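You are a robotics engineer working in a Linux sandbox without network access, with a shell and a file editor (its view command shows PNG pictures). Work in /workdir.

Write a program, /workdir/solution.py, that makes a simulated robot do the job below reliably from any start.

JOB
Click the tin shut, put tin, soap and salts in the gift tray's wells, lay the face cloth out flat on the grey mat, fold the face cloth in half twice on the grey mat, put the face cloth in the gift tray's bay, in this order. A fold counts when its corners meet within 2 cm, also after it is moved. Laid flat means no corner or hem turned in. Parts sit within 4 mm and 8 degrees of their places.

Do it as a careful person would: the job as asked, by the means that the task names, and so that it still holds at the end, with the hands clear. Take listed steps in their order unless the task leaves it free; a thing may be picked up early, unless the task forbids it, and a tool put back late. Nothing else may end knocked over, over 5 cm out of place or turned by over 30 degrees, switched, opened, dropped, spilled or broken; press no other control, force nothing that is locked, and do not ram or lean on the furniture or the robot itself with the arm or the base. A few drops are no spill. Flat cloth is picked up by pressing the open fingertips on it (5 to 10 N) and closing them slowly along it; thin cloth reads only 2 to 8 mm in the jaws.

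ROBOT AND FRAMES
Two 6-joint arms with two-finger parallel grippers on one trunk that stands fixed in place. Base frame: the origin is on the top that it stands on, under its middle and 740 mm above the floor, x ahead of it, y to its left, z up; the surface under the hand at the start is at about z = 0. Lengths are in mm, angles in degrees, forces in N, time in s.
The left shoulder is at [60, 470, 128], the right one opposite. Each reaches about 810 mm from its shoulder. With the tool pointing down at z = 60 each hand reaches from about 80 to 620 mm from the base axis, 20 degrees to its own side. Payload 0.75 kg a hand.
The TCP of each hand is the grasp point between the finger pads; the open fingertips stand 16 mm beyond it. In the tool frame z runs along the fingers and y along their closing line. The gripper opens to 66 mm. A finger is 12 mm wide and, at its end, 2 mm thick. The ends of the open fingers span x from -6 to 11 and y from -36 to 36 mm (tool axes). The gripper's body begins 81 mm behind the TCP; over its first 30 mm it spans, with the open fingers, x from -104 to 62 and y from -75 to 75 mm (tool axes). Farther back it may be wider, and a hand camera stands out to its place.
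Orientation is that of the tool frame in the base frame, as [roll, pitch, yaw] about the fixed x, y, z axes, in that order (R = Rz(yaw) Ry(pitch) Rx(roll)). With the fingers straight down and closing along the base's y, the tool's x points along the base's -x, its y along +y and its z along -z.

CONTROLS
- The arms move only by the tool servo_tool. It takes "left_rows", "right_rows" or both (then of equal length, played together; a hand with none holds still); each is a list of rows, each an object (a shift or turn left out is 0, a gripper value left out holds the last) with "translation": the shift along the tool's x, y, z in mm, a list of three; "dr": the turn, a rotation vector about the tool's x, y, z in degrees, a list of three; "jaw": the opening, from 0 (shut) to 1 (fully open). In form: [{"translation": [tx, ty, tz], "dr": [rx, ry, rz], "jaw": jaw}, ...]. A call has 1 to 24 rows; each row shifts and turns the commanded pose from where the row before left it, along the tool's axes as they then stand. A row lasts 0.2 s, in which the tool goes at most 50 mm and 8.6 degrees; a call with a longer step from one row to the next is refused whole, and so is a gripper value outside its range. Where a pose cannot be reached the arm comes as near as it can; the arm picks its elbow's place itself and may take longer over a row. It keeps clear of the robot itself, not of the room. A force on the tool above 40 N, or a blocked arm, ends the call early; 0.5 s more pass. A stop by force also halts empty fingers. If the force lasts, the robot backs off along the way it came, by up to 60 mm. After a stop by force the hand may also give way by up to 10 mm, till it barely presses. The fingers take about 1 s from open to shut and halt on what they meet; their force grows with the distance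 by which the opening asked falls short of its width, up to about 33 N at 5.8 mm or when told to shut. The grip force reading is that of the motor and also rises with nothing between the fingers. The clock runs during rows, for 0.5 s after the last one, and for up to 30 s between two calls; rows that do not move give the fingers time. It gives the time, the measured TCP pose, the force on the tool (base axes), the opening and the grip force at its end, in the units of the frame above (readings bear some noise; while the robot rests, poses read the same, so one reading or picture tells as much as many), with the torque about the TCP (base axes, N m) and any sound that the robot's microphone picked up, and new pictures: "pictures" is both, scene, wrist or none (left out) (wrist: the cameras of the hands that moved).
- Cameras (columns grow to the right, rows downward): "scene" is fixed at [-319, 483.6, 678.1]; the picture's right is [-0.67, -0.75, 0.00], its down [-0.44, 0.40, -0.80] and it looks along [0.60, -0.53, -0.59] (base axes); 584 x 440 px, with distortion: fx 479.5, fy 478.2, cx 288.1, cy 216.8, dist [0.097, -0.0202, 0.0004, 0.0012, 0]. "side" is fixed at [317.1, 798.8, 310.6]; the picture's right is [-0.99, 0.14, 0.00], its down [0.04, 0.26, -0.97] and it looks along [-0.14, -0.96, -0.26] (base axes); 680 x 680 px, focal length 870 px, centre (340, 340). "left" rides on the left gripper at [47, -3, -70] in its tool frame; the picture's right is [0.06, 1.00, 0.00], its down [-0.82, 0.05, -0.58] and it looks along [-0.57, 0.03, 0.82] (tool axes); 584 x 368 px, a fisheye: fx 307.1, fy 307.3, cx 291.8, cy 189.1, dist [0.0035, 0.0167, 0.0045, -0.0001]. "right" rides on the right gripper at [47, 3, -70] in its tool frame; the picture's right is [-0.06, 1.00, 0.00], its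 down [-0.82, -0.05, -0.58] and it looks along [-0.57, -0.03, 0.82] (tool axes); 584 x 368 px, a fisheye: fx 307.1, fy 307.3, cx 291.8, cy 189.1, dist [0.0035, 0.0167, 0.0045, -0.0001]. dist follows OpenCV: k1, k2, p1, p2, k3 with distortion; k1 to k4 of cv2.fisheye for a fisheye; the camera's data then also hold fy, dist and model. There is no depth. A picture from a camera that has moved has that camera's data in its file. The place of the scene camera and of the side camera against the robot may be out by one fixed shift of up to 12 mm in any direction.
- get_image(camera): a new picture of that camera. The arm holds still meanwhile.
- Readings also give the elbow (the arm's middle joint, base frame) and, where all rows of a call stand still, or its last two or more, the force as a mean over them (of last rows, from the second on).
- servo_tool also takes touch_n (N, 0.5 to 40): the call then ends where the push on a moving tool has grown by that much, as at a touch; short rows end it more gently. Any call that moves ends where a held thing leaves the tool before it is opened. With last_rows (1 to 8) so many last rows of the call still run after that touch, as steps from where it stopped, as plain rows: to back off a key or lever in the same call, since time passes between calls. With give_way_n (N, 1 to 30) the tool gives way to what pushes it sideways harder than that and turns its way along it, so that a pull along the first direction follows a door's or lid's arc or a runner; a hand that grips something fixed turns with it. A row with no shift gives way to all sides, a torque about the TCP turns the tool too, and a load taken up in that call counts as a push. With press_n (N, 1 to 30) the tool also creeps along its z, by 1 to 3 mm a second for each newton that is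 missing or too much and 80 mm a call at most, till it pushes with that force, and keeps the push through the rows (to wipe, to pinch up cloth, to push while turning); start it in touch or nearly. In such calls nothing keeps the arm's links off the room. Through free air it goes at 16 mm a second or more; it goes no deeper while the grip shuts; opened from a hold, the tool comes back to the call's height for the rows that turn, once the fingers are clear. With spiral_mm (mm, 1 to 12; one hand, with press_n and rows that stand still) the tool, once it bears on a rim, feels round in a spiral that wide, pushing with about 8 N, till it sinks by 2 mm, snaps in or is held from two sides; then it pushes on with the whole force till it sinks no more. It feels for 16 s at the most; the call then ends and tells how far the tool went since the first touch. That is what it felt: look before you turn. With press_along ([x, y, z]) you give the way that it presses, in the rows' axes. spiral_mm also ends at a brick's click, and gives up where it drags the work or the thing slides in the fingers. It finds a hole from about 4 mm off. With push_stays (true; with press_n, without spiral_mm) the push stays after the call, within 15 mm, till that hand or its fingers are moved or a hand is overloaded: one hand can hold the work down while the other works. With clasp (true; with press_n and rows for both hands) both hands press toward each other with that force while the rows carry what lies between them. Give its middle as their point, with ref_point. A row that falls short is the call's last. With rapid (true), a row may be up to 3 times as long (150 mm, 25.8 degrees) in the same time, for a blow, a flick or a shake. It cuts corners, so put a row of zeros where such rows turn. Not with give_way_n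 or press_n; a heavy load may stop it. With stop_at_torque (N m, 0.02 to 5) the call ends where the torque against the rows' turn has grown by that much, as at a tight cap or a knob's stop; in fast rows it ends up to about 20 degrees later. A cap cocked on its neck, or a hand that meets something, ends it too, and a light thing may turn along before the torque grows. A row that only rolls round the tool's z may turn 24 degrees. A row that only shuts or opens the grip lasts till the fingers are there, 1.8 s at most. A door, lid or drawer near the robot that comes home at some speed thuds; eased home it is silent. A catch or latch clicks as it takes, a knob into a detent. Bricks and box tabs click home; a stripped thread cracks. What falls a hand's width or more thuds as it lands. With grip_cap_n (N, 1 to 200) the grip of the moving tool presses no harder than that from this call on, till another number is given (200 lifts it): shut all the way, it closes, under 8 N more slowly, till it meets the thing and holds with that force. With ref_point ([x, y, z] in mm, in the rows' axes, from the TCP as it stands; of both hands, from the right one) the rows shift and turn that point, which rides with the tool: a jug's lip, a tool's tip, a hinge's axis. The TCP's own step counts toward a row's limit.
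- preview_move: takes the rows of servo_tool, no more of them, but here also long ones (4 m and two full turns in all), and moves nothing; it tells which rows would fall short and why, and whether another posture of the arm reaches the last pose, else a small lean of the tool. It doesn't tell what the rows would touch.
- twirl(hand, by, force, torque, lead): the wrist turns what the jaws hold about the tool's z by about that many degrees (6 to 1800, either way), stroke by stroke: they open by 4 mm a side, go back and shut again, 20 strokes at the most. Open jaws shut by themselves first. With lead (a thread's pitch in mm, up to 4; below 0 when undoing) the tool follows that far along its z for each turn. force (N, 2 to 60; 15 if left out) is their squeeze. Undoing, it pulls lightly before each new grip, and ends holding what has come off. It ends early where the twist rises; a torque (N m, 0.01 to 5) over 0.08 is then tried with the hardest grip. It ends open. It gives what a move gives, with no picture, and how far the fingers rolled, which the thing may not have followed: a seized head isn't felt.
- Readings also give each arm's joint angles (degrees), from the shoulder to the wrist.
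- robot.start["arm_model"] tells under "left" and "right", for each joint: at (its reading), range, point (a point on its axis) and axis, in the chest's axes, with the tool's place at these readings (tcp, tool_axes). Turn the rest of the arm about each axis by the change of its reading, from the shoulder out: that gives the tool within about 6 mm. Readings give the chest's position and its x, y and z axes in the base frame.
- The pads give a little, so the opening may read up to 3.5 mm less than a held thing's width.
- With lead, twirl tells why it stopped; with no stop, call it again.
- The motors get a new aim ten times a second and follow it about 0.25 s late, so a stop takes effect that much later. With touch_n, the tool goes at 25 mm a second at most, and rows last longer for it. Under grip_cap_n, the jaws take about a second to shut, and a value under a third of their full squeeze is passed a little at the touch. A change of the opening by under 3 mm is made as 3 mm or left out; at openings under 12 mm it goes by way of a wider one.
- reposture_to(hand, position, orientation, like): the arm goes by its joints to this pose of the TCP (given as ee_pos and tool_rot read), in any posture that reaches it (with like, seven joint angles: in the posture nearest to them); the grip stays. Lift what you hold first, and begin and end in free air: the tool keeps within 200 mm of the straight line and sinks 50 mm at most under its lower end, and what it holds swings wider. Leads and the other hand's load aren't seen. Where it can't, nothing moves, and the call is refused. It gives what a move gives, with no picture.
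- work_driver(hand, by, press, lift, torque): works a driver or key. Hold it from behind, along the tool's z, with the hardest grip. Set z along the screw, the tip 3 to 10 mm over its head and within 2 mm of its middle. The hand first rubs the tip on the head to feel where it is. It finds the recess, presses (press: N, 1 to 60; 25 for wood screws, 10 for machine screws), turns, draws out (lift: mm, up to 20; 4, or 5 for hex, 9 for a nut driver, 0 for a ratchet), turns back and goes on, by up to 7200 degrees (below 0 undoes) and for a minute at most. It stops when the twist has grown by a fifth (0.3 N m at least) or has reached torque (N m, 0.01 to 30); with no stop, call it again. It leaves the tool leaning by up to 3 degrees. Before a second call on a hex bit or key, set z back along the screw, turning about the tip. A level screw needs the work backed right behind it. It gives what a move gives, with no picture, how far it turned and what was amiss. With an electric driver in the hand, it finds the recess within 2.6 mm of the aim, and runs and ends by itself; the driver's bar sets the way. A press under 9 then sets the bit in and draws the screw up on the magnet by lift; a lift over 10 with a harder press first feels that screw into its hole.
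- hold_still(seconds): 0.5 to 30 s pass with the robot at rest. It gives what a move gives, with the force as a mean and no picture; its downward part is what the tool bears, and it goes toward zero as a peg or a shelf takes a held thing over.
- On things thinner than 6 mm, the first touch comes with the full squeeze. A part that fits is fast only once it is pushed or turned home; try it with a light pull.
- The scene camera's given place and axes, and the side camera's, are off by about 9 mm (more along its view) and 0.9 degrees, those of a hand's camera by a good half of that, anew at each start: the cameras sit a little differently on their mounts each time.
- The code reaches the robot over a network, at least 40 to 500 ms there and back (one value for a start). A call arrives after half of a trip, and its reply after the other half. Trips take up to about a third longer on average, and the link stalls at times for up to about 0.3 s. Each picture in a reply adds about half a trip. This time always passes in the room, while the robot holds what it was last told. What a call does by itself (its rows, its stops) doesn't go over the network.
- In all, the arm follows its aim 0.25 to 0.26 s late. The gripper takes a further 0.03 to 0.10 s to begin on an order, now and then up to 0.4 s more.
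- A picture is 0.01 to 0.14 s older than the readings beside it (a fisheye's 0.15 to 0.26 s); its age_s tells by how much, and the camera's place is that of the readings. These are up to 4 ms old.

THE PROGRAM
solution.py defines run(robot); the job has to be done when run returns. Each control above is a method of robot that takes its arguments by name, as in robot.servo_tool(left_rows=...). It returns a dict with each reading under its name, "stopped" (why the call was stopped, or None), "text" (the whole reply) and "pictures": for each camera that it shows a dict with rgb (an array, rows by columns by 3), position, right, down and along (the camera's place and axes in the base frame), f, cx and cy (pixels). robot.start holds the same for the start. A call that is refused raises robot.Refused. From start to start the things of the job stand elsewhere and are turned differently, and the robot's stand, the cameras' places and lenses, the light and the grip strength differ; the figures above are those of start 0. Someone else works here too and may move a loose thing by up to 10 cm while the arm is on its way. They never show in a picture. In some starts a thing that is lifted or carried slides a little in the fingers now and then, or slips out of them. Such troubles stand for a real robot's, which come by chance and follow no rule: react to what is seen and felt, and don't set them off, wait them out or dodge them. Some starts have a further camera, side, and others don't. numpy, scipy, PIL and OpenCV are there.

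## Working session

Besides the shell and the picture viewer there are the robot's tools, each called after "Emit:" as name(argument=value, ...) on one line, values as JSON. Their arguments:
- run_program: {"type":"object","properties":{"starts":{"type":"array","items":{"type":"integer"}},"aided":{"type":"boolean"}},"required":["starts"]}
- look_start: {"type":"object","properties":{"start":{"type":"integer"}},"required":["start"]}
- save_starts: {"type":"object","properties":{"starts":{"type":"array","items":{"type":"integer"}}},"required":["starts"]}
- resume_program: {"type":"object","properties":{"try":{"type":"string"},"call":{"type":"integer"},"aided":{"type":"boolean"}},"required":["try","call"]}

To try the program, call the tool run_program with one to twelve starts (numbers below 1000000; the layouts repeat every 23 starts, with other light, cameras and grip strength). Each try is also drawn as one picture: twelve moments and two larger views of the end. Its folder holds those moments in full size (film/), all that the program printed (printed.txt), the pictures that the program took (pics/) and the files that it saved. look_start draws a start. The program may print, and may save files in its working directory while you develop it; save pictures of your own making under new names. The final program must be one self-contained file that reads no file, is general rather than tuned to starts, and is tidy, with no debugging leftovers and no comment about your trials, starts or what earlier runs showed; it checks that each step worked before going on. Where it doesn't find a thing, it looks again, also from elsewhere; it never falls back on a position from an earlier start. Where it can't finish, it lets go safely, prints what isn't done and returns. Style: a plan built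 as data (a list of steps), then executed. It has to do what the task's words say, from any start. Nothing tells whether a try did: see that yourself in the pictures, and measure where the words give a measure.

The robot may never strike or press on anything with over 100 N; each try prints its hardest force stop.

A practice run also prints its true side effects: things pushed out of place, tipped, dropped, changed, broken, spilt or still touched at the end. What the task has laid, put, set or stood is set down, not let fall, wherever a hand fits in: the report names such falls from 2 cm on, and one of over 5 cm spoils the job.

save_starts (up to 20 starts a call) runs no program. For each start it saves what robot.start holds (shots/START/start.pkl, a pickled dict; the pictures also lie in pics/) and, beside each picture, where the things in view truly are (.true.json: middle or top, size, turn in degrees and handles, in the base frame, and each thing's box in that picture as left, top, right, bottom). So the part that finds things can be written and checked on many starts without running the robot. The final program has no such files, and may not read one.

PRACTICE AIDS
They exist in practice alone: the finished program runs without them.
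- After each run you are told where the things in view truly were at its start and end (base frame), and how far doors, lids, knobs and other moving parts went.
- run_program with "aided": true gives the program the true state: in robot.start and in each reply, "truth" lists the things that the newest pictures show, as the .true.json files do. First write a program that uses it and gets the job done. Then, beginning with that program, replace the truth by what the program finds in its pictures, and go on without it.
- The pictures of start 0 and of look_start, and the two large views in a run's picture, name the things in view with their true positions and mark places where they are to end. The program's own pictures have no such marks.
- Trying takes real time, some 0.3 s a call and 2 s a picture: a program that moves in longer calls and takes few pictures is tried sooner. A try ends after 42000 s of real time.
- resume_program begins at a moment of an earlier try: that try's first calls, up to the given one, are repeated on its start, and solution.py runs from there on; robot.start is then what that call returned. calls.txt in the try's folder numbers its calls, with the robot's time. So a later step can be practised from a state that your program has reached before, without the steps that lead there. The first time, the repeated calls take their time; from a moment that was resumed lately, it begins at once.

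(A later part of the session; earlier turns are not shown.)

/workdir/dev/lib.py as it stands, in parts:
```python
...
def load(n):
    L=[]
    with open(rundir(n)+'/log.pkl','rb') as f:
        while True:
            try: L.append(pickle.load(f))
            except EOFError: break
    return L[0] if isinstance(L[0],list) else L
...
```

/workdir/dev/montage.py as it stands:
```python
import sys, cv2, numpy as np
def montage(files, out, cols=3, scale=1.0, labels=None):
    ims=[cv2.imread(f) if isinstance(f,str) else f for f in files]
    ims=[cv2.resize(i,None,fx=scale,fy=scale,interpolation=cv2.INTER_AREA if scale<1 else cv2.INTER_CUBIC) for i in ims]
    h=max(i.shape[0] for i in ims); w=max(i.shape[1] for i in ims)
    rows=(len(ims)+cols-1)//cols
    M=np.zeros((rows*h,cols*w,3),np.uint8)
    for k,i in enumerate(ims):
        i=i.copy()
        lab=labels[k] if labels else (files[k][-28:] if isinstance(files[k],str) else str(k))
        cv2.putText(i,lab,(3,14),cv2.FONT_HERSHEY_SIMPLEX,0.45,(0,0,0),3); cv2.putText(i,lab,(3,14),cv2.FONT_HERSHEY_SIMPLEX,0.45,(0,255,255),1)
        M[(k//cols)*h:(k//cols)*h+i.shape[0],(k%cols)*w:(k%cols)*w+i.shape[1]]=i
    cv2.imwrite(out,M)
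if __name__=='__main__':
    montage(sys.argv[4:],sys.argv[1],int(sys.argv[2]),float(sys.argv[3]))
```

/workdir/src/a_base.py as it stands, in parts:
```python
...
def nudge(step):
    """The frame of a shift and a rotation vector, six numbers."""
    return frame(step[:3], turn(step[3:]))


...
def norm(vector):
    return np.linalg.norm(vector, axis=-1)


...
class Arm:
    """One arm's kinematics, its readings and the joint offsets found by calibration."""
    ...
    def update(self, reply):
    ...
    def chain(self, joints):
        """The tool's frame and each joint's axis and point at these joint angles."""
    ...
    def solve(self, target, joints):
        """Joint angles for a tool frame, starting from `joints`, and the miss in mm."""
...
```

View /workdir/tmp/m1.png

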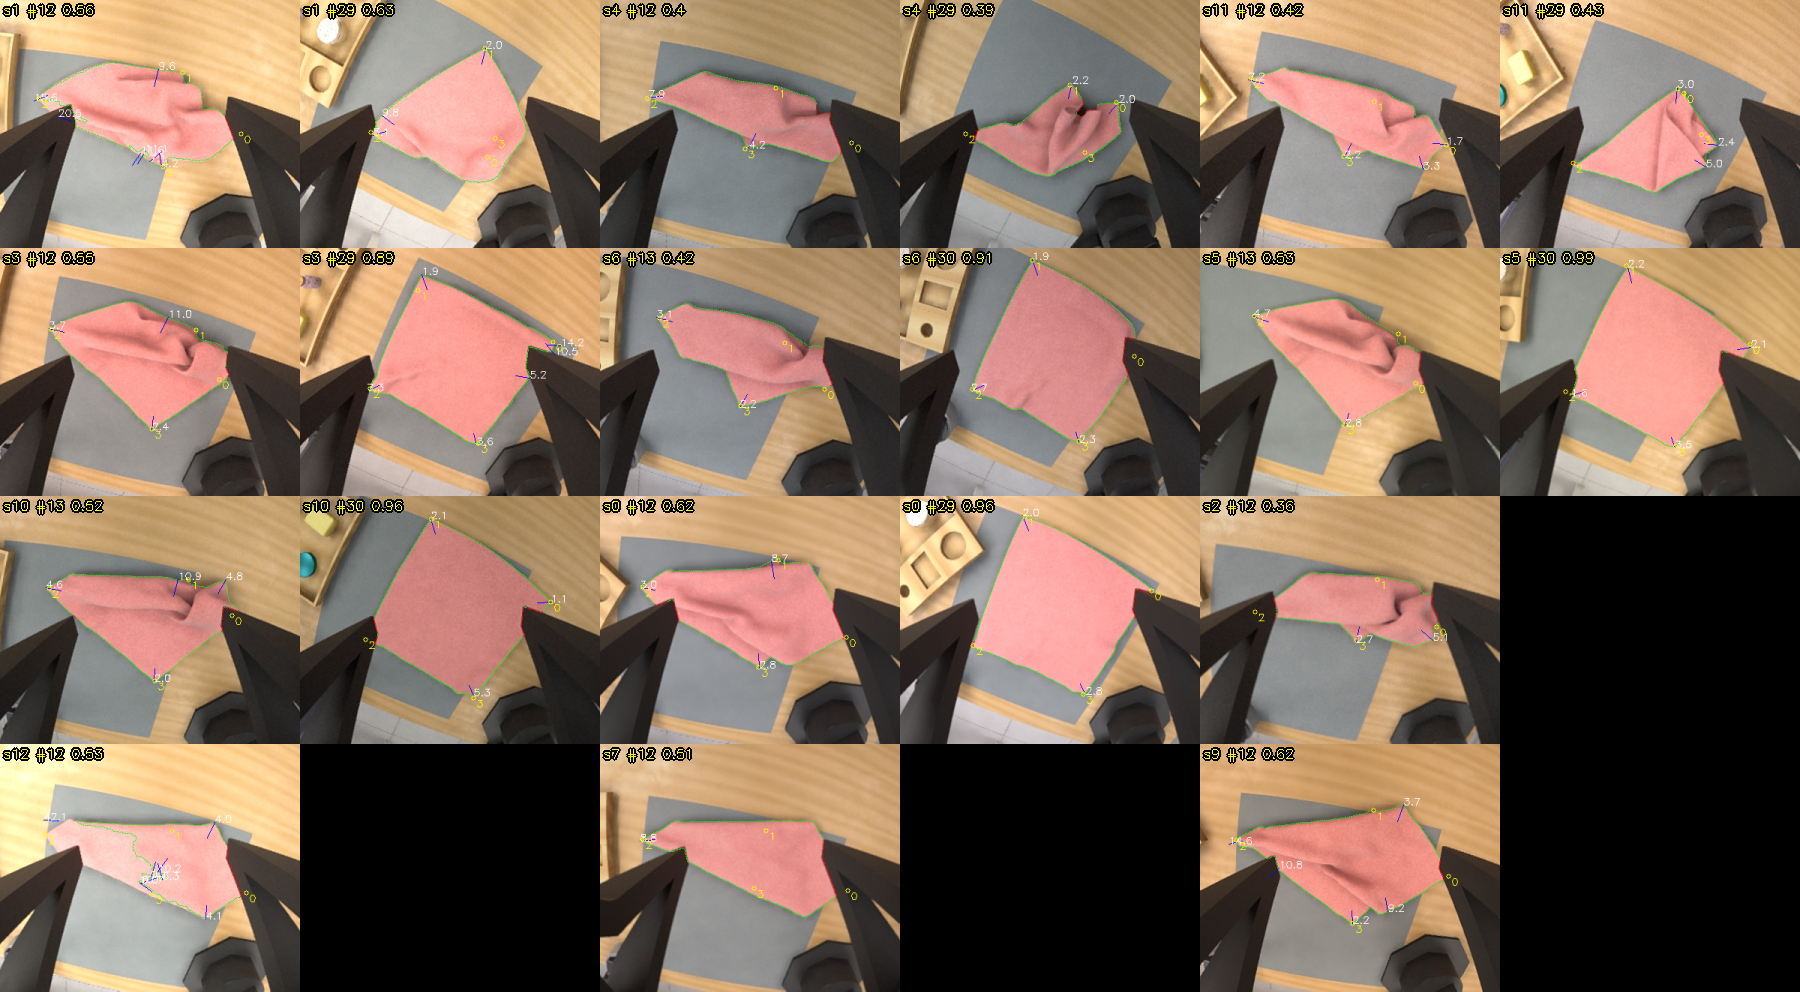

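```bash
cd /workdir && cat > dev/t10.py <<'EOF'
exec(open('/workdir/dev/lib.py').read())
L=load(sys.argv[1]); side=sys.argv[2]; arm=Arm(side,L[0]['out']); cmd=arm.read.copy(); q=arm.joints
for i,c in enumerate(L):
    rows=c['kw'].get(side+'_rows')
    if not rows: continue
    q0=q
    for r in rows: cmd=cmd@nudge(np.r_[r['translation'],r['dr']])
    arm.update(c['out']); q,_=arm.solve(cmd,arm.joints); qr,_=arm.solve(arm.read,arm.joints)
    print(i,'P' if 'press_n' in c['kw'] else ' ','S' if c['out']['stopped'] else ' ','r%.0f z%.0f'%(norm(arm.read[:2,3]-arm.base),arm.read[2,3]),'err',(arm.read-cmd)[:3,3].round(),'q',(qr-q).round(1),'dq',(q-q0).round(),'Fz %.0f'%arm.force[2])
EOF
python3 dev/t10.py runs/008_start0 left; python3 dev/t10.py runs/008_start0 right | head -32;  python3 - <<'EOF'
exec(open('/workdir/dev/lib.py').read())
L=load('/workdir/runs/008_start0')
print([l for l in L[19]['out']['text'].split('\n') if not l.startswith(('left_','right_','chest'))])
EOF
```

```text
1     r222 z236 err [ 0. -3. -0.] q [ 0.3  0.1 -0.1  0.6 -0.2  0.7] dq [-40. -49.  53.   1.  -5. -53.] Fz 2
17     r581 z65 err [-0. -3.  7.] q [ 0.3  0.9 -3.1 -0.3  1.9  0.3] dq [ 55.  80. -77.   0.  -3.  23.] Fz 2
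18     r580 z29 err [ 1. -2.  6.] q [ 0.1  0.3 -1.7 -0.3  1.2  0.1] dq [-0.  1.  5. -0. -6. -0.] Fz 3
19 P   r588 z19 err [-6. -9. -4.] q [ 0.8  0.3  0.2 -0.1 -2.2 -0.1] dq [ 1.  1. -3.  0.  1.  1.] Fz 13
20     r669 z272 err [ -1.   0. -33.] q [ 0.2 -1.3  7.8 -0.2 -4.5 -0.1] dq [-14. -19.  -3.   7. -29.  30.] Fz -4
22     r571 z19 err [ 15.  -3. -16.] q [-1.2  1.7  0.1 -0.9 -2.3  0.1] dq [30.  5. 28. -6. 10. 30.] Fz 7
24     r548 z19 err [  5.  -9. -14.] q [-0.2  1.9 -0.8 -0.7 -2.6  0.2] dq [-0. -1.  3. -1.  5.  0.] Fz 8
25     r539 z66 err [  1.   1. -36.] q [ 0.2  2.7  2.1 -0.8 -2.8  0.1] dq [-0. -3. -9. -0. 11.  0.] Fz -4
26     r217 z228 err [ -4.  -2. -25.] q [ 0.2 -0.5  5.2  0.7 -4.2  0.3] dq [-70. -64.  53.  -2.  14. -83.] Fz -4
32     r549 z51 err [  1.  -2. -14.] q [ 0.1  1.   0.8 -0.5 -2.  -0.3] dq [ 70.  70. -58.   2. -12.  82.] Fz 2
33     r551 z20 err [  2.  -5. -10.] q [ 0.   1.1 -0.  -0.4 -2.  -0.3] dq [ 0.  1.  4.  0. -6. -0.] Fz 12
34 P   r577 z20 err [ 3. -3. -9.] q [ 0.   0.2  1.3 -0.9 -2.7 -0.2] dq [  0.   8. -16.   0.   7.   0.] Fz 10
35     r601 z122 err [  4.   1. -24.] q [-0.2 -0.1  4.7 -0.5 -4.  -0.9] dq [-16.  -7.  -7.  11.   0. -16.] Fz -2
37     r652 z25 err [  1.  -4. -17.] q [ 0.2  2.  -0.7 -0.2 -1.5 -0.6] dq [-13.  11.   1.   9. -16. -18.] Fz 2
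39     r633 z34 err [ -6. -13.  -9.] q [ 1.1  1.2 -0.1  1.1 -2.8 -0.5] dq [-2. -8. 15.  2. -6. -5.] Fz 10
41     r635 z72 err [ -1.  -2. -20.] q [ 0.3  0.3  3.2  0.2 -3.6 -1.1] dq [ -1.   2. -14.  -1.  11.   3.] Fz -1
42     r223 z229 err [  3.  -2. -23.] q [-0.3  0.2  4.3  0.8 -4.7 -0.3] dq [-38. -78.  74. -21.  21. -47.] Fz 2
1     r209 z236 err [-1. -0. -1.] q [-0.4  0.   0.2  0.4  0.1 -0.4] dq [-38. -28.  43.   1. -13. -50.] Fz 3
2     r289 z238 err [-4.  1. -3.] q [-0.2 -0.4  0.8  0.6  0.2 -0. ] dq [  -8.    7.   -6.   -7.  -15. -150.] Fz -3
3     r260 z146 err [1. 1. 2.] q [-0.3 -0.1 -0.2  0.6  0.1 -0.8] dq [  1.   2.  16.   4. -10. 178.] Fz 4
4     r233 z62 err [2. 2. 2.] q [-0.  -0.2 -0.3  0.6  0.2 -0.4] dq [  1.   6.  13.   3. -14. 103.] Fz 3
5     r233 z28 err [1. 2. 3.] q [-0.  -0.6 -0.3  0.7  0.4 -0.7] dq [-0.  5.  3.  0. -8. -0.] Fz 4
6 P   r234 z19 err [ 3.  2. -6.] q [-0.1  0.9  0.5  1.1 -2.3 -0.7] dq [ 0.  0. -0. -0.  0.  0.] Fz 10
7     r449 z22 err [ 2. -3. -8.] q [-0.2  0.4  1.1 -0.3 -1.6  1.2] dq [ 54.  35. -52.   0.  18.  18.] Fz 1
8     r449 z22 err [ 1. -2. -8.] q [-0.1  0.4  1.  -0.4 -1.6  0.3] dq [ 0.  0. -0.  0.  0. -0.] Fz 2
9     r449 z69 err [  0.  -3. -22.] q [-0.1  1.7  1.7 -0.4 -2.1  0.3] dq [-0. -4. -5. -0. 10.  0.] Fz -5
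11     r407 z229 err [ -1.   2. -19.] q [ 0.3  0.7  2.6  0.  -2.   0.4] dq [  -9.  -17.   -5.   -5.   15. -177.] Fz -4
12     r379 z313 err [  0.   2. -17.] q [ 0.2 -0.   3.2  0.1 -2.2  0.8] dq [  -8.   -7.   -7.   -2.    7. -127.] Fz -4
13     r269 z130 err [ -0.  -1. -10.] q [-0.   0.7  1.3 -0.1 -1.6 -0. ] dq [  9. -13.  51.   5. -26. 190.] Fz 1
14     r243 z59 err [ 2.  0. -5.] q [-0.2  0.4  0.8 -0.3 -2.  -0.3] dq [  3.   3.  13.   2. -14.  47.] Fz 3
15     r243 z25 err [ 2.  1. -5.] q [-0.1  0.8  0.3 -0.2 -1.6  0.2] dq [ 0.  5.  3.  0. -8. -0.] Fz 4
16 P   r253 z20 err [  2.   1. -10.] q [-0.1  1.2  1.  -0.2 -3.3  0.2] dq [ 0.  2. -2.  0.  0.  0.] Fz 13
20     r417 z300 err [ -1.  -1. -14.] q [-0.1 -1.5  5.  -0.2 -3.4  0.2] dq [-31.  18. -82.   9.  59. -55.] Fz -7
22     r204 z29 err [  1.   1. -11.] q [ 0.2  1.9  1.5 -0.1 -4.1  0.6] dq [ 48. -35.  96.  -4. -66.  41.] Fz 4
24     r179 z24 err [  1.   3. -14.] q [ 0.6  3.   1.1 -0.5 -4.6  1. ] dq [-1. -1.  1. -3.  6.  1.] Fz -3
25     r174 z90 err [ -0.  -3. -17.] q [ 0.2  1.   2.9 -0.4 -3.9  0.3] dq [-0. -9. -9. -0. 19.  1.] Fz -4
28     r364 z310 err [ -3.  -2. -14.] q [ 0.4 -1.6  4.7 -0.2 -3.1  0.6] dq [ -15.   30.  -69.   -7.   31. -187.] Fz -5
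29     r408 z352 err [ -3.  -1. -13.] q [ 0.3 -2.6  6.4  0.  -4.1  0.8] dq [ -2.  12. -24.  -1.  10. -41.] Fz -7
30     r218 z130 err [  0.  -1. -14.] q [ 0.2  0.7  2.3 -0.4 -3.   0.6] dq [ 14. -34.  80.   6. -34. 192.] Fz 2
31     r180 z60 err [  1.  -1. -11.] q [ 0.1  1.   1.7 -0.5 -3.2  0.2] dq [  5.   0.  15.   2. -14.  41.] Fz 3
33     r182 z25 err [  2.   1. -11.] q [-0.   1.9  1.1 -0.4 -3.6  0.1] dq [ 0.  5.  4.  0. -9. -0.] Fz 3
34 P   r207 z20 err [  2.  -1. -16.] q [-0.5  2.2  2.  -0.2 -5.1 -0.2] dq [ 2.  6. -5.  0. -1.  2.] Fz 11
35     r259 z136 err [ -3.  -3. -18.] q [-0.1  0.2  3.5  0.2 -3.7 -0.9] dq [-35.  -2. -23.  10.  26. -38.] Fz -1
37     r357 z39 err [ -1.   0. -15.] q [ 0.1  1.3  1.4  0.4 -2.9 -0.9] dq [-16.  31. -16.   3.  -5. -19.] Fz 3
39     r342 z32 err [ -2.   0. -23.] q [-0.2  2.8  1.3  0.9 -2.9 -1.4] dq [-4. -2.  3. -1. -0. -3.] Fz -2
41     r354 z78 err [ -3.   0. -26.] q [-0.2  2.3  2.5  0.8 -3.5 -1.3] dq [-1. -2. -8. -1. 10.  2.] Fz -5
43     r414 z253 err [ -0.  -3. -22.] q [-0.5 -0.8  5.2  0.3 -3.9  0.1] dq [  23.   -5.  -27.  -15.   11. -139.] Fz -4
44     r429 z283 err [ -1.  -3. -19.] q [-0.3 -1.7  6.1  0.1 -4.4  0.7] dq [  4.   3.  -8.  -5.   3. -32.] Fz -5
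47     r309 z67 err [ -1.  -0. -14.] q [-0.   1.   1.8  0.1 -3.2 -0.3] dq [ -7. -10.  56.   7. -33. 103.] Fz 3
['time_s: 58.1', "left joints allow a turn about the tool's z of: [190.0, -150.0]"]
```

```bash
cd /workdir && cat > dev/t11.py <<'EOF'
exec(open('/workdir/dev/lib.py').read())
for p in ['004_start1','004_start3','004_start8','004_start11','004_start14','004_start15','007_start0','007_start7']:
  L=load('/workdir/runs/'+p)
  for side in ('left','right'):
    arm=Arm(side,L[0]['out']); cmd=arm.read.copy(); E=[];T=[]
    for i,c in enumerate(L):
        rows=c['kw'].get(side+'_rows')
        if not rows: continue
        if 'press_n' in c['kw'] or c['out']['stopped'] or 'reach' in c['out']['text']: break
        for r in rows: cmd=cmd@nudge(np.r_[r['translation'],r['dr']])
        arm.update(c['out']); q,_=arm.solve(cmd,arm.joints); qr,_=arm.solve(arm.read,arm.joints)
        t,ax,pts=arm.chain(qr); F=arm.force; M=np.array(c['out'][side+'_ft_torque'])
        tau=(np.cross(ax,t[:3,3]-pts)@F)/1000+ax@M
        E.append(qr-q);T.append(tau)
    E=np.array(E);T=np.array(T)
    k=[np.polyfit(T[:,j],E[:,j],1) for j in range(6)]
    print(p,side[0],len(E),'deg/Nm',np.array([a[0] for a in k]),'off',np.array([a[1] for a in k]),'res',np.array([np.std(E[:,j]-np.polyval(k[j],T[:,j])) for j in range(6)]),'tau',np.abs(T).mean(0))
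EOF
python3 dev/t11.py
```

```text
004_start1 l 14 deg/Nm [-0.21 -0.15  0.15  0.41  0.02 -0.81] off [-0.1  -0.28  0.33 -0.09 -0.13  0.1 ] res [0.29 0.44 0.33 0.45 0.35 0.39] tau [0.25 0.6  2.07 0.13 1.19 0.03]
004_start1 r 13 deg/Nm [-0.73  0.1   0.18  0.37  0.06  4.39] off [ 0.02 -0.    0.38 -0.26 -0.23  0.16] res [0.38 0.54 0.27 0.64 0.21 0.5 ] tau [0.21 0.41 1.72 0.16 1.14 0.02]
004_start3 l 14 deg/Nm [-0.07 -0.11  0.17  0.79  0.05  2.95] off [-0.12 -0.49  0.58 -0.08 -0.38 -0.11] res [0.36 0.35 0.35 0.47 0.31 0.44] tau [0.35 0.66 2.17 0.14 1.26 0.03]
004_start3 r 15 deg/Nm [ 0.08  0.08  0.13  0.31  0.09 -2.88] off [-0.21  0.01  0.28 -0.04 -0.04 -0.04] res [0.39 0.36 0.3  0.52 0.24 0.44] tau [0.27 0.42 1.64 0.14 0.96 0.03]
004_start8 l 14 deg/Nm [ 0.37 -0.16  0.17  0.7  -0.06 -2.67] off [ 0.18  0.54  0.21 -0.77  0.03  0.34] res [0.19 0.62 0.39 0.28 0.38 0.33] tau [0.28 0.79 2.42 0.12 1.63 0.02]
004_start8 r 15 deg/Nm [ 0.27  0.02  0.22  0.37 -0.09  6.57] off [ 0.26  0.15  0.19 -0.46  0.    0.25] res [0.36 0.49 0.42 0.5  0.38 0.38] tau [0.21 0.36 1.65 0.2  0.93 0.02]
004_start11 l 14 deg/Nm [ 0.13 -0.29  0.12 -0.83  0.06  0.67] off [-0.11 -0.25  0.34  0.01 -0.14 -0.  ] res [0.39 0.46 0.23 0.36 0.33 0.45] tau [0.33 0.47 2.2  0.14 1.41 0.03]
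004_start11 r 15 deg/Nm [-0.22  0.02  0.18  1.37  0.02  5.18] off [-0.06  0.02  0.2  -0.1  -0.03  0.23] res [0.33 0.39 0.25 0.44 0.37 0.39] tau [0.2  0.48 1.57 0.18 0.84 0.02]
004_start14 l 14 deg/Nm [-0.13  0.    0.15  0.37  0.01 -1.06] off [-0.16 -0.23  0.28  0.04 -0.12 -0.09] res [0.28 0.45 0.29 0.48 0.33 0.33] tau [0.18 0.39 1.6  0.13 0.96 0.02]
004_start14 r 13 deg/Nm [-0.58  0.35  0.16  1.7   0.07  3.06] off [-0.23 -0.16  0.31 -0.11 -0.12 -0.05] res [0.39 0.52 0.17 0.56 0.23 0.44] tau [0.34 0.45 1.62 0.12 1.11 0.03]
004_start15 l 14 deg/Nm [-0.3  -0.31  0.2   0.32 -0.07 -0.96] off [-0.05 -0.32  0.5  -0.09 -0.23  0.08] res [0.27 0.59 0.33 0.43 0.38 0.43] tau [0.2  0.61 2.18 0.16 1.43 0.03]
004_start15 r 14 deg/Nm [ 0.13  0.23  0.1  -0.05  0.14  0.11] off [ 0.26  0.15  0.14 -0.53 -0.04  0.35] res [0.33 0.43 0.26 0.56 0.25 0.41] tau [0.29 0.56 1.84 0.13 1.13 0.02]
007_start0 l 13 deg/Nm [-0.29 -0.01  0.14  0.05  0.18  8.95] off [ 0.04 -0.21 -0.01 -0.02  0.03 -0.11] res [0.32 0.35 0.41 0.46 0.33 0.37] tau [0.31 0.42 1.45 0.11 0.98 0.03]
007_start0 r 13 deg/Nm [-0.27  0.32  0.14  0.68  0.17 11.34] off [-0.13 -0.22  0.14  0.18  0.08 -0.15] res [0.22 0.32 0.19 0.38 0.26 0.27] tau [0.1  0.35 1.34 0.15 0.68 0.02]
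007_start7 l 11 deg/Nm [-0.21 -0.1   0.12  0.07  0.04  5.17] off [-0.17 -0.42  0.28  0.02 -0.17 -0.22] res [0.45 0.41 0.5  0.5  0.35 0.46] tau [0.39 0.55 1.95 0.15 1.2  0.02]
007_start7 r 13 deg/Nm [-0.51  0.14  0.2   0.2   0.21  5.92] off [ 0.09 -0.08  0.09  0.1  -0.02  0.05] res [0.22 0.33 0.23 0.48 0.25 0.3 ] tau [0.16 0.38 1.39 0.16 0.67 0.02]
```

```bash
cd /workdir && ls src dev runs | head -150 && wc -l src/* dev/x.py dev/e7.py
```

```text
dev:
build.sh
cals.json
cals.py
e1.py
e2.py
e3.py
e4.py
e5.py
e6.py
e7.py
geo.py
kin.py
lib.py
logwrap.py
matfit.py
mkcal.py
montage.py
pics.py
seq.py
stage.py
t1.py
t10.py
t11.py
t2.py
t3.py
t4.py
t5.py
t6.py
t7.py
t8.py
t9.py
trayfit.py
x.py
xlib.py

runs:
002_start0
003_start0
004_start1
004_start11
004_start14
004_start15
004_start17
004_start19
004_start3
004_start8
005_start1
005_start10
005_start12
005_start2
005_start3
005_start4
005_start5
005_start6
006_start1
006_start10
006_start12
006_start2
006_start3
006_start4
006_start5
006_start6
007_start0
007_start1
007_start10
007_start11
007_start12
007_start2
007_start3
007_start4
007_start5
007_start6
007_start7
007_start9
008_start0
008_start1
008_start10
008_start11
008_start12
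008_start2
008_start3
008_start4
008_start5
008_start6
008_start7
008_start9

src:
a_base.py
b_rig.py
c_edges.py
d_world.py
e_cloth_view.py
  259 src/a_base.py
   70 src/b_rig.py
  220 src/c_edges.py
  211 src/d_world.py
   91 src/e_cloth_view.py
   81 dev/x.py
   32 dev/e7.py
  964 total
```

```bash
cd /workdir && cat src/a_base.py src/b_rig.py
```

```text
import math

import cv2
import numpy as np
from scipy import ndimage
from scipy.optimize import least_squares
from scipy.spatial.transform import Rotation


class Trouble(Exception):
    """A step that could not be done."""


# ---------------------------------------------------------------- geometry

def turn(vector):
    """Rotation matrix of a rotation vector in degrees."""
    return cv2.Rodrigues(np.radians(np.asarray(vector, float)))[0]


def turn_of(matrix):
    return np.degrees(Rotation.from_matrix(matrix).as_rotvec())


def frame(position, rotation=None):
    matrix = np.eye(4)
    matrix[:3, 3] = position
    if rotation is not None:
        matrix[:3, :3] = rotation
    return matrix


def flat_frame(x, y, yaw, z=0.0):
    return frame([x, y, z], turn([0, 0, yaw]))


def nudge(step):
    """The frame of a shift and a rotation vector, six numbers."""
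    return frame(step[:3], turn(step[3:]))


def inverse(matrix):
    return frame(-matrix[:3, :3].T @ matrix[:3, 3], matrix[:3, :3].T)


def carry(matrix, points):
    return np.asarray(points, float) @ matrix[:3, :3].T + matrix[:3, 3]


def raised(points, z):
    points = np.asarray(points, float)[..., :2]
    return np.concatenate([points, np.full(points.shape[:-1] + (1,), float(z))], -1)


def norm(vector):
    return np.linalg.norm(vector, axis=-1)


def unit(vector):
    vector = np.asarray(vector, float)
    return vector / (norm(vector)[..., None] + 1e-12)


def bearing(vector):
    return math.degrees(math.atan2(vector[1], vector[0]))


def heading(angle):
    return np.array([math.cos(math.radians(angle)), math.sin(math.radians(angle))])


def across(vector):
    """The vector turned left by a right angle."""
    vector = np.asarray(vector, float)
    return np.stack([-vector[..., 1], vector[..., 0]], -1)


def wrap(angle, period=360.0):
    return (angle + period / 2) % period - period / 2


# ---------------------------------------------------------------- cameras

class Camera:
    """A picture with its lens; `place` takes camera axes to the base frame."""

    def __init__(self, picture):
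        axes = np.array([picture["right"], picture["down"], picture["along"]], float).T
        self.rgb = np.asarray(picture["rgb"])
        self.place = frame(picture["position"], Rotation.from_matrix(axes).as_matrix())
        self.focal = np.array([picture["f"], picture.get("fy", picture["f"])], float)
        self.centre = np.array([picture["cx"], picture["cy"]], float)
        self.dist = np.array(picture.get("dist", np.zeros(5)), float)
        self.fisheye = picture.get("model") == "fisheye"

    def _stretch(self, angle):
        k, square = self.dist, angle * angle
        return 1 + square * (k[0] + square * (k[1] + square * (k[2] + square * k[3])))

    def project(self, local):
        """Pixels of points given in camera axes."""
        if self.fisheye:
            radius = np.hypot(local[..., 0], local[..., 1]) + 1e-9
            angle = np.arctan2(radius, local[..., 2])
            flat = local[..., :2] * (angle * self._stretch(angle) / radius)[..., None]
        else:
            k, depth = self.dist, np.maximum(local[..., 2], 1e-3)
            x, y = local[..., 0] / depth, local[..., 1] / depth
            square = np.minimum(x * x + y * y, 2.0)
            gain = 1 + square * (k[0] + square * (k[1] + square * k[4]))
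            flat = np.stack([x * gain + 2 * k[2] * x * y + k[3] * (square + 2 * x * x),
                             y * gain + k[2] * (square + 2 * y * y) + 2 * k[3] * x * y], -1)
        return flat * self.focal + self.centre

    def pixels(self, points):
        return self.project(carry(inverse(self.place), points))

    def rays(self, pixels):
        """Unit rays of pixels, in camera axes."""
        pixels = np.asarray(pixels, float)
        flat = (pixels - self.centre) / self.focal
        if self.fisheye:
            radius = norm(flat) + 1e-9
            angle = radius
            for _ in range(8):
                angle = radius / self._stretch(angle)
            return np.concatenate([flat * (np.sin(angle) / radius)[..., None], np.cos(angle)[..., None]], -1)
        rays = raised(flat, 1)
        for _ in range(6):
            rays[..., :2] += (pixels - self.project(rays)) / self.focal
        return unit(rays)

    def on_plane(self, pixels, z):
        """Where the pixels' rays meet the level plane at height z."""
        rays = self.rays(pixels) @ self.place[:3, :3].T
        return self.place[:3, 3] + rays * ((z - self.place[2, 3]) / np.minimum(rays[..., 2], -1e-3))[..., None]


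# ---------------------------------------------------------------- arms

DOWN = np.diag([-1.0, 1.0, -1.0])
TIP = np.array([3.5, 0.0, 15.5])
FULL_GAP = 66.0
JOINTS = [0, 1, 3, 4, 5, 6]


def stance(point, z, yaw, lean=(0.0, 0.0)):
    """A hand's pose: the point between the fingertips, the way its camera faces, and
    the level vector (degrees) by which the fingers point away from straight down."""
    return np.array([point[0], point[1], z, yaw, lean[0], lean[1]], float)


def tool_frame(pose):
    rotation = turn([pose[5], -pose[4], 0]) @ turn([0, 0, pose[3]]) @ DOWN
    return frame(pose[:3] - rotation @ TIP, rotation)


def shifted(pose, shift=(0.0, 0.0), up=0.0):
    return pose + np.array([shift[0], shift[1], up, 0, 0, 0])


class Arm:
    """One arm's kinematics, its readings and the joint offsets found by calibration."""

    def __init__(self, side, start):
        model = start["arm_model"][side]
        chest = frame(start["chest position"], np.array(start["chest axes"], float).T)
        self.side = side
        self.zero = np.array(model["at"], float)[JOINTS]
        self.limits = np.array(model["range"], float)[JOINTS]
        self.points = carry(chest, np.array(model["point"])[JOINTS])
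        self.axes = unit(np.array(model["axis"], float)[JOINTS]) @ chest[:3, :3].T
        self.home = chest @ frame(model["tcp"], Rotation.from_matrix(np.array(model["tool_axes"]).T).as_matrix())
        self.base = self.points[0, :2]
        self.span = norm(self.points[2] - self.points[1]) + norm(self.points[4] - self.points[2])
        self.hand_length = norm(self.home[:3, 3] - self.points[4])
        self.offsets = np.zeros(6)
        self.update(start)
        self.given_mount = inverse(self.read) @ Camera(start["pictures"][side]).place
        self.mount = self.given_mount
        self.command = self.read
        self.goal = self.pose()
        self.trim = np.zeros(6)

    def update(self, reply):
        side = self.side
        rotation = Rotation.from_euler("xyz", reply[side + "_tool_rot"], degrees=True).as_matrix()
        self.read = frame(reply[side + "_ee_pos"], rotation)
        self.joints = np.array(reply[side + "_joint angles"], float)[JOINTS]
        self.force = np.array(reply[side + "_ft_force"], float)
        self.gap = float(reply[side + "_finger_gap"])
        self.grip = float(reply[side + "_grasp_force"])

    def chain(self, joints):
        """The tool's frame and each joint's axis and point at these joint angles."""
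        moved, axes, points = np.eye(4), [], []
        for axis, point, angle in zip(self.axes, self.points, joints - self.zero):
            axes.append(moved[:3, :3] @ axis)
            points.append(carry(moved, point))
            rotation = turn(axis * angle)
            moved = moved @ frame(point - rotation @ point, rotation)
        return moved @ self.home, np.array(axes), np.array(points)

    def tool(self, joints):
        return self.chain(joints)[0]

    def solve(self, target, joints):
        """Joint angles for a tool frame, starting from `joints`, and the miss in mm."""
        for _ in range(40):
            now, axes, points = self.chain(joints)
            miss = np.r_[target[:3, 3] - now[:3, 3], 200 * np.radians(turn_of(target[:3, :3] @ now[:3, :3].T))]
            if norm(miss) < 0.02:
                break
            slope = np.r_[np.cross(axes, now[:3, 3] - points).T, 200 * axes.T]
            step = np.degrees(np.linalg.solve(slope.T @ slope + 25 * np.eye(6), slope.T @ miss))
            joints = np.clip(joints + step * min(1.0, 20 / np.abs(step).max()), *self.limits.T)
        return joints, norm(miss)

    def correction(self, joints, offsets=None):
        """Takes a frame on the hand from where it is read to where it truly is."""
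        offsets = self.offsets if offsets is None else offsets
        return self.tool(joints + offsets) @ inverse(self.tool(joints))

    def true_tool(self):
        return self.correction(self.joints) @ self.read

    def outward(self, point):
        """Bearing of a point from the arm's base."""
        return bearing(np.asarray(point[:2]) - self.base)

    def facing(self, point, yaw, period=360.0):
        """The equivalent of `yaw` that turns the wrist least at that point."""
        ahead = self.outward(point)
        return ahead + wrap(yaw - ahead, period)

    def pose(self):
        tool = self.true_tool()
        fingers = tool[:3, 2]
        lean = unit(fingers[:2]) * math.degrees(math.atan2(norm(fingers[:2]), -fingers[2]))
        upright = turn([lean[1], -lean[0], 0]).T @ tool[:3, :3]
        tip = carry(tool, TIP)
        return stance(tip, tip[2], self.facing(tip, bearing(-upright[:, 0])), lean)

    def posture(self, pose):
        """Joint angles for a pose, elbow up and wrist unflipped, and the miss in mm."""
        joints = self.zero.copy()
        swing = self.outward(pose) - self.outward(self.home[:3, 3])
        joints[0] += swing * self.axes[0, 2]
        joints[5] += (pose[3] - swing - bearing(-self.home[:3, 0])) * self.axes[5, 2]
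        return self.solve(tool_frame(pose), np.clip(joints, *self.limits.T))

    def reaches(self, pose):
        """Whether the pose is within reach, with room at the joints' ends."""
        wrist = carry(tool_frame(pose), [0, 0, -self.hand_length])
        if norm(wrist - self.points[1]) > self.span - 12 or abs(pose[3] - self.outward(pose)) > 175:
            return False
        joints, miss = self.posture(pose)
        room = np.minimum(joints - self.limits[:, 0], self.limits[:, 1] - joints)
        return bool(miss < 0.5 and room.min() > 6 and joints[4] > 12)


# ---------------------------------------------------------------- motion

class Rig:
    """Both arms, moved along paths of true poses."""

    def __init__(self, robot):
        self.robot = robot
        self.left, self.right = Arm("left", robot.start), Arm("right", robot.start)
        self.reply = robot.start

    def call(self, name, **arguments):
        self.reply = getattr(self.robot, name)(**arguments)
        for arm in (self.left, self.right):
            arm.update(self.reply)
        return self.reply

    def move(self, paths, speed=160.0, rest=1, jaw=None, **options):
        """Play `paths` (arm: list of poses, of equal length) together; True if not stopped."""
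        tracks = {arm: [] for arm in paths}
        last = {arm: arm.goal for arm in paths}
        for poses in zip(*paths.values()):
            steps = [pose - last[arm] for arm, pose in zip(paths, poses)]
            count = max(1, *(math.ceil(max(norm(step[:3]) / (0.2 * speed), norm(step[3:]) / 7.5) - 1e-6)
                             for step in steps))
            for arm, step in zip(paths, steps):
                tracks[arm] += [last[arm] + step * (k + 1) / count for k in range(count)]
                last[arm] = tracks[arm][-1]
        return self.play({arm: track + track[-1:] * rest for arm, track in tracks.items()}, jaw, **options)

    def play(self, tracks, jaw=None, pictures=None, **options):
        length = len(next(iter(tracks.values())))
        for first in range(0, length, 24):
            arguments, aims = dict(options), {}
            if pictures and first + 24 >= length:
                arguments["pictures"] = pictures
            for arm, track in tracks.items():
                gaps = jaw.get(arm) if isinstance(jaw, dict) else jaw
                gaps = list(gaps) if np.ndim(gaps) else [gaps]
                gaps = (gaps + gaps[-1:] * length)[first:first + 24]
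                arguments[arm.side + "_rows"], aims[arm] = self.rows(arm, track[first:first + 24], gaps)
            stopped = self.call("servo_tool", **arguments)["stopped"]
            for arm, track in tracks.items():
                if stopped or "press_n" in options:
                    arm.command, arm.goal = arm.read, arm.pose()
                else:
                    arm.command, arm.goal = aims[arm], track[first:first + 24][-1]
            if stopped:
                return False
        return True

    @staticmethod
    def rows(arm, track, gaps):
        """Rows that take the arm's command through true poses, and the last command."""
        rows, command, joints = [], arm.command, arm.joints + arm.offsets
        for pose, gap in zip(track, gaps):
            joints, _ = arm.solve(tool_frame(pose), joints)
            aim = arm.tool(joints - arm.offsets + arm.trim)
            step = inverse(command) @ aim
            shift, spin = step[:3, 3], turn_of(step[:3, :3])
            shift, spin = shift * min(1.0, 49.5 / (norm(shift) + 1e-9)), spin * min(1.0, 8.5 / (norm(spin) + 1e-9))
            command = command @ nudge(np.r_[shift, spin])
            rows.append({"translation": shift.tolist(), "dr": spin.tolist()})
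            if gap is not None:
                rows[-1]["jaw"] = float(np.clip(gap / FULL_GAP, 0, 1))
        return rows, command

    def go(self, arm, *poses, **options):
        return self.move({arm: poses}, **options)
```

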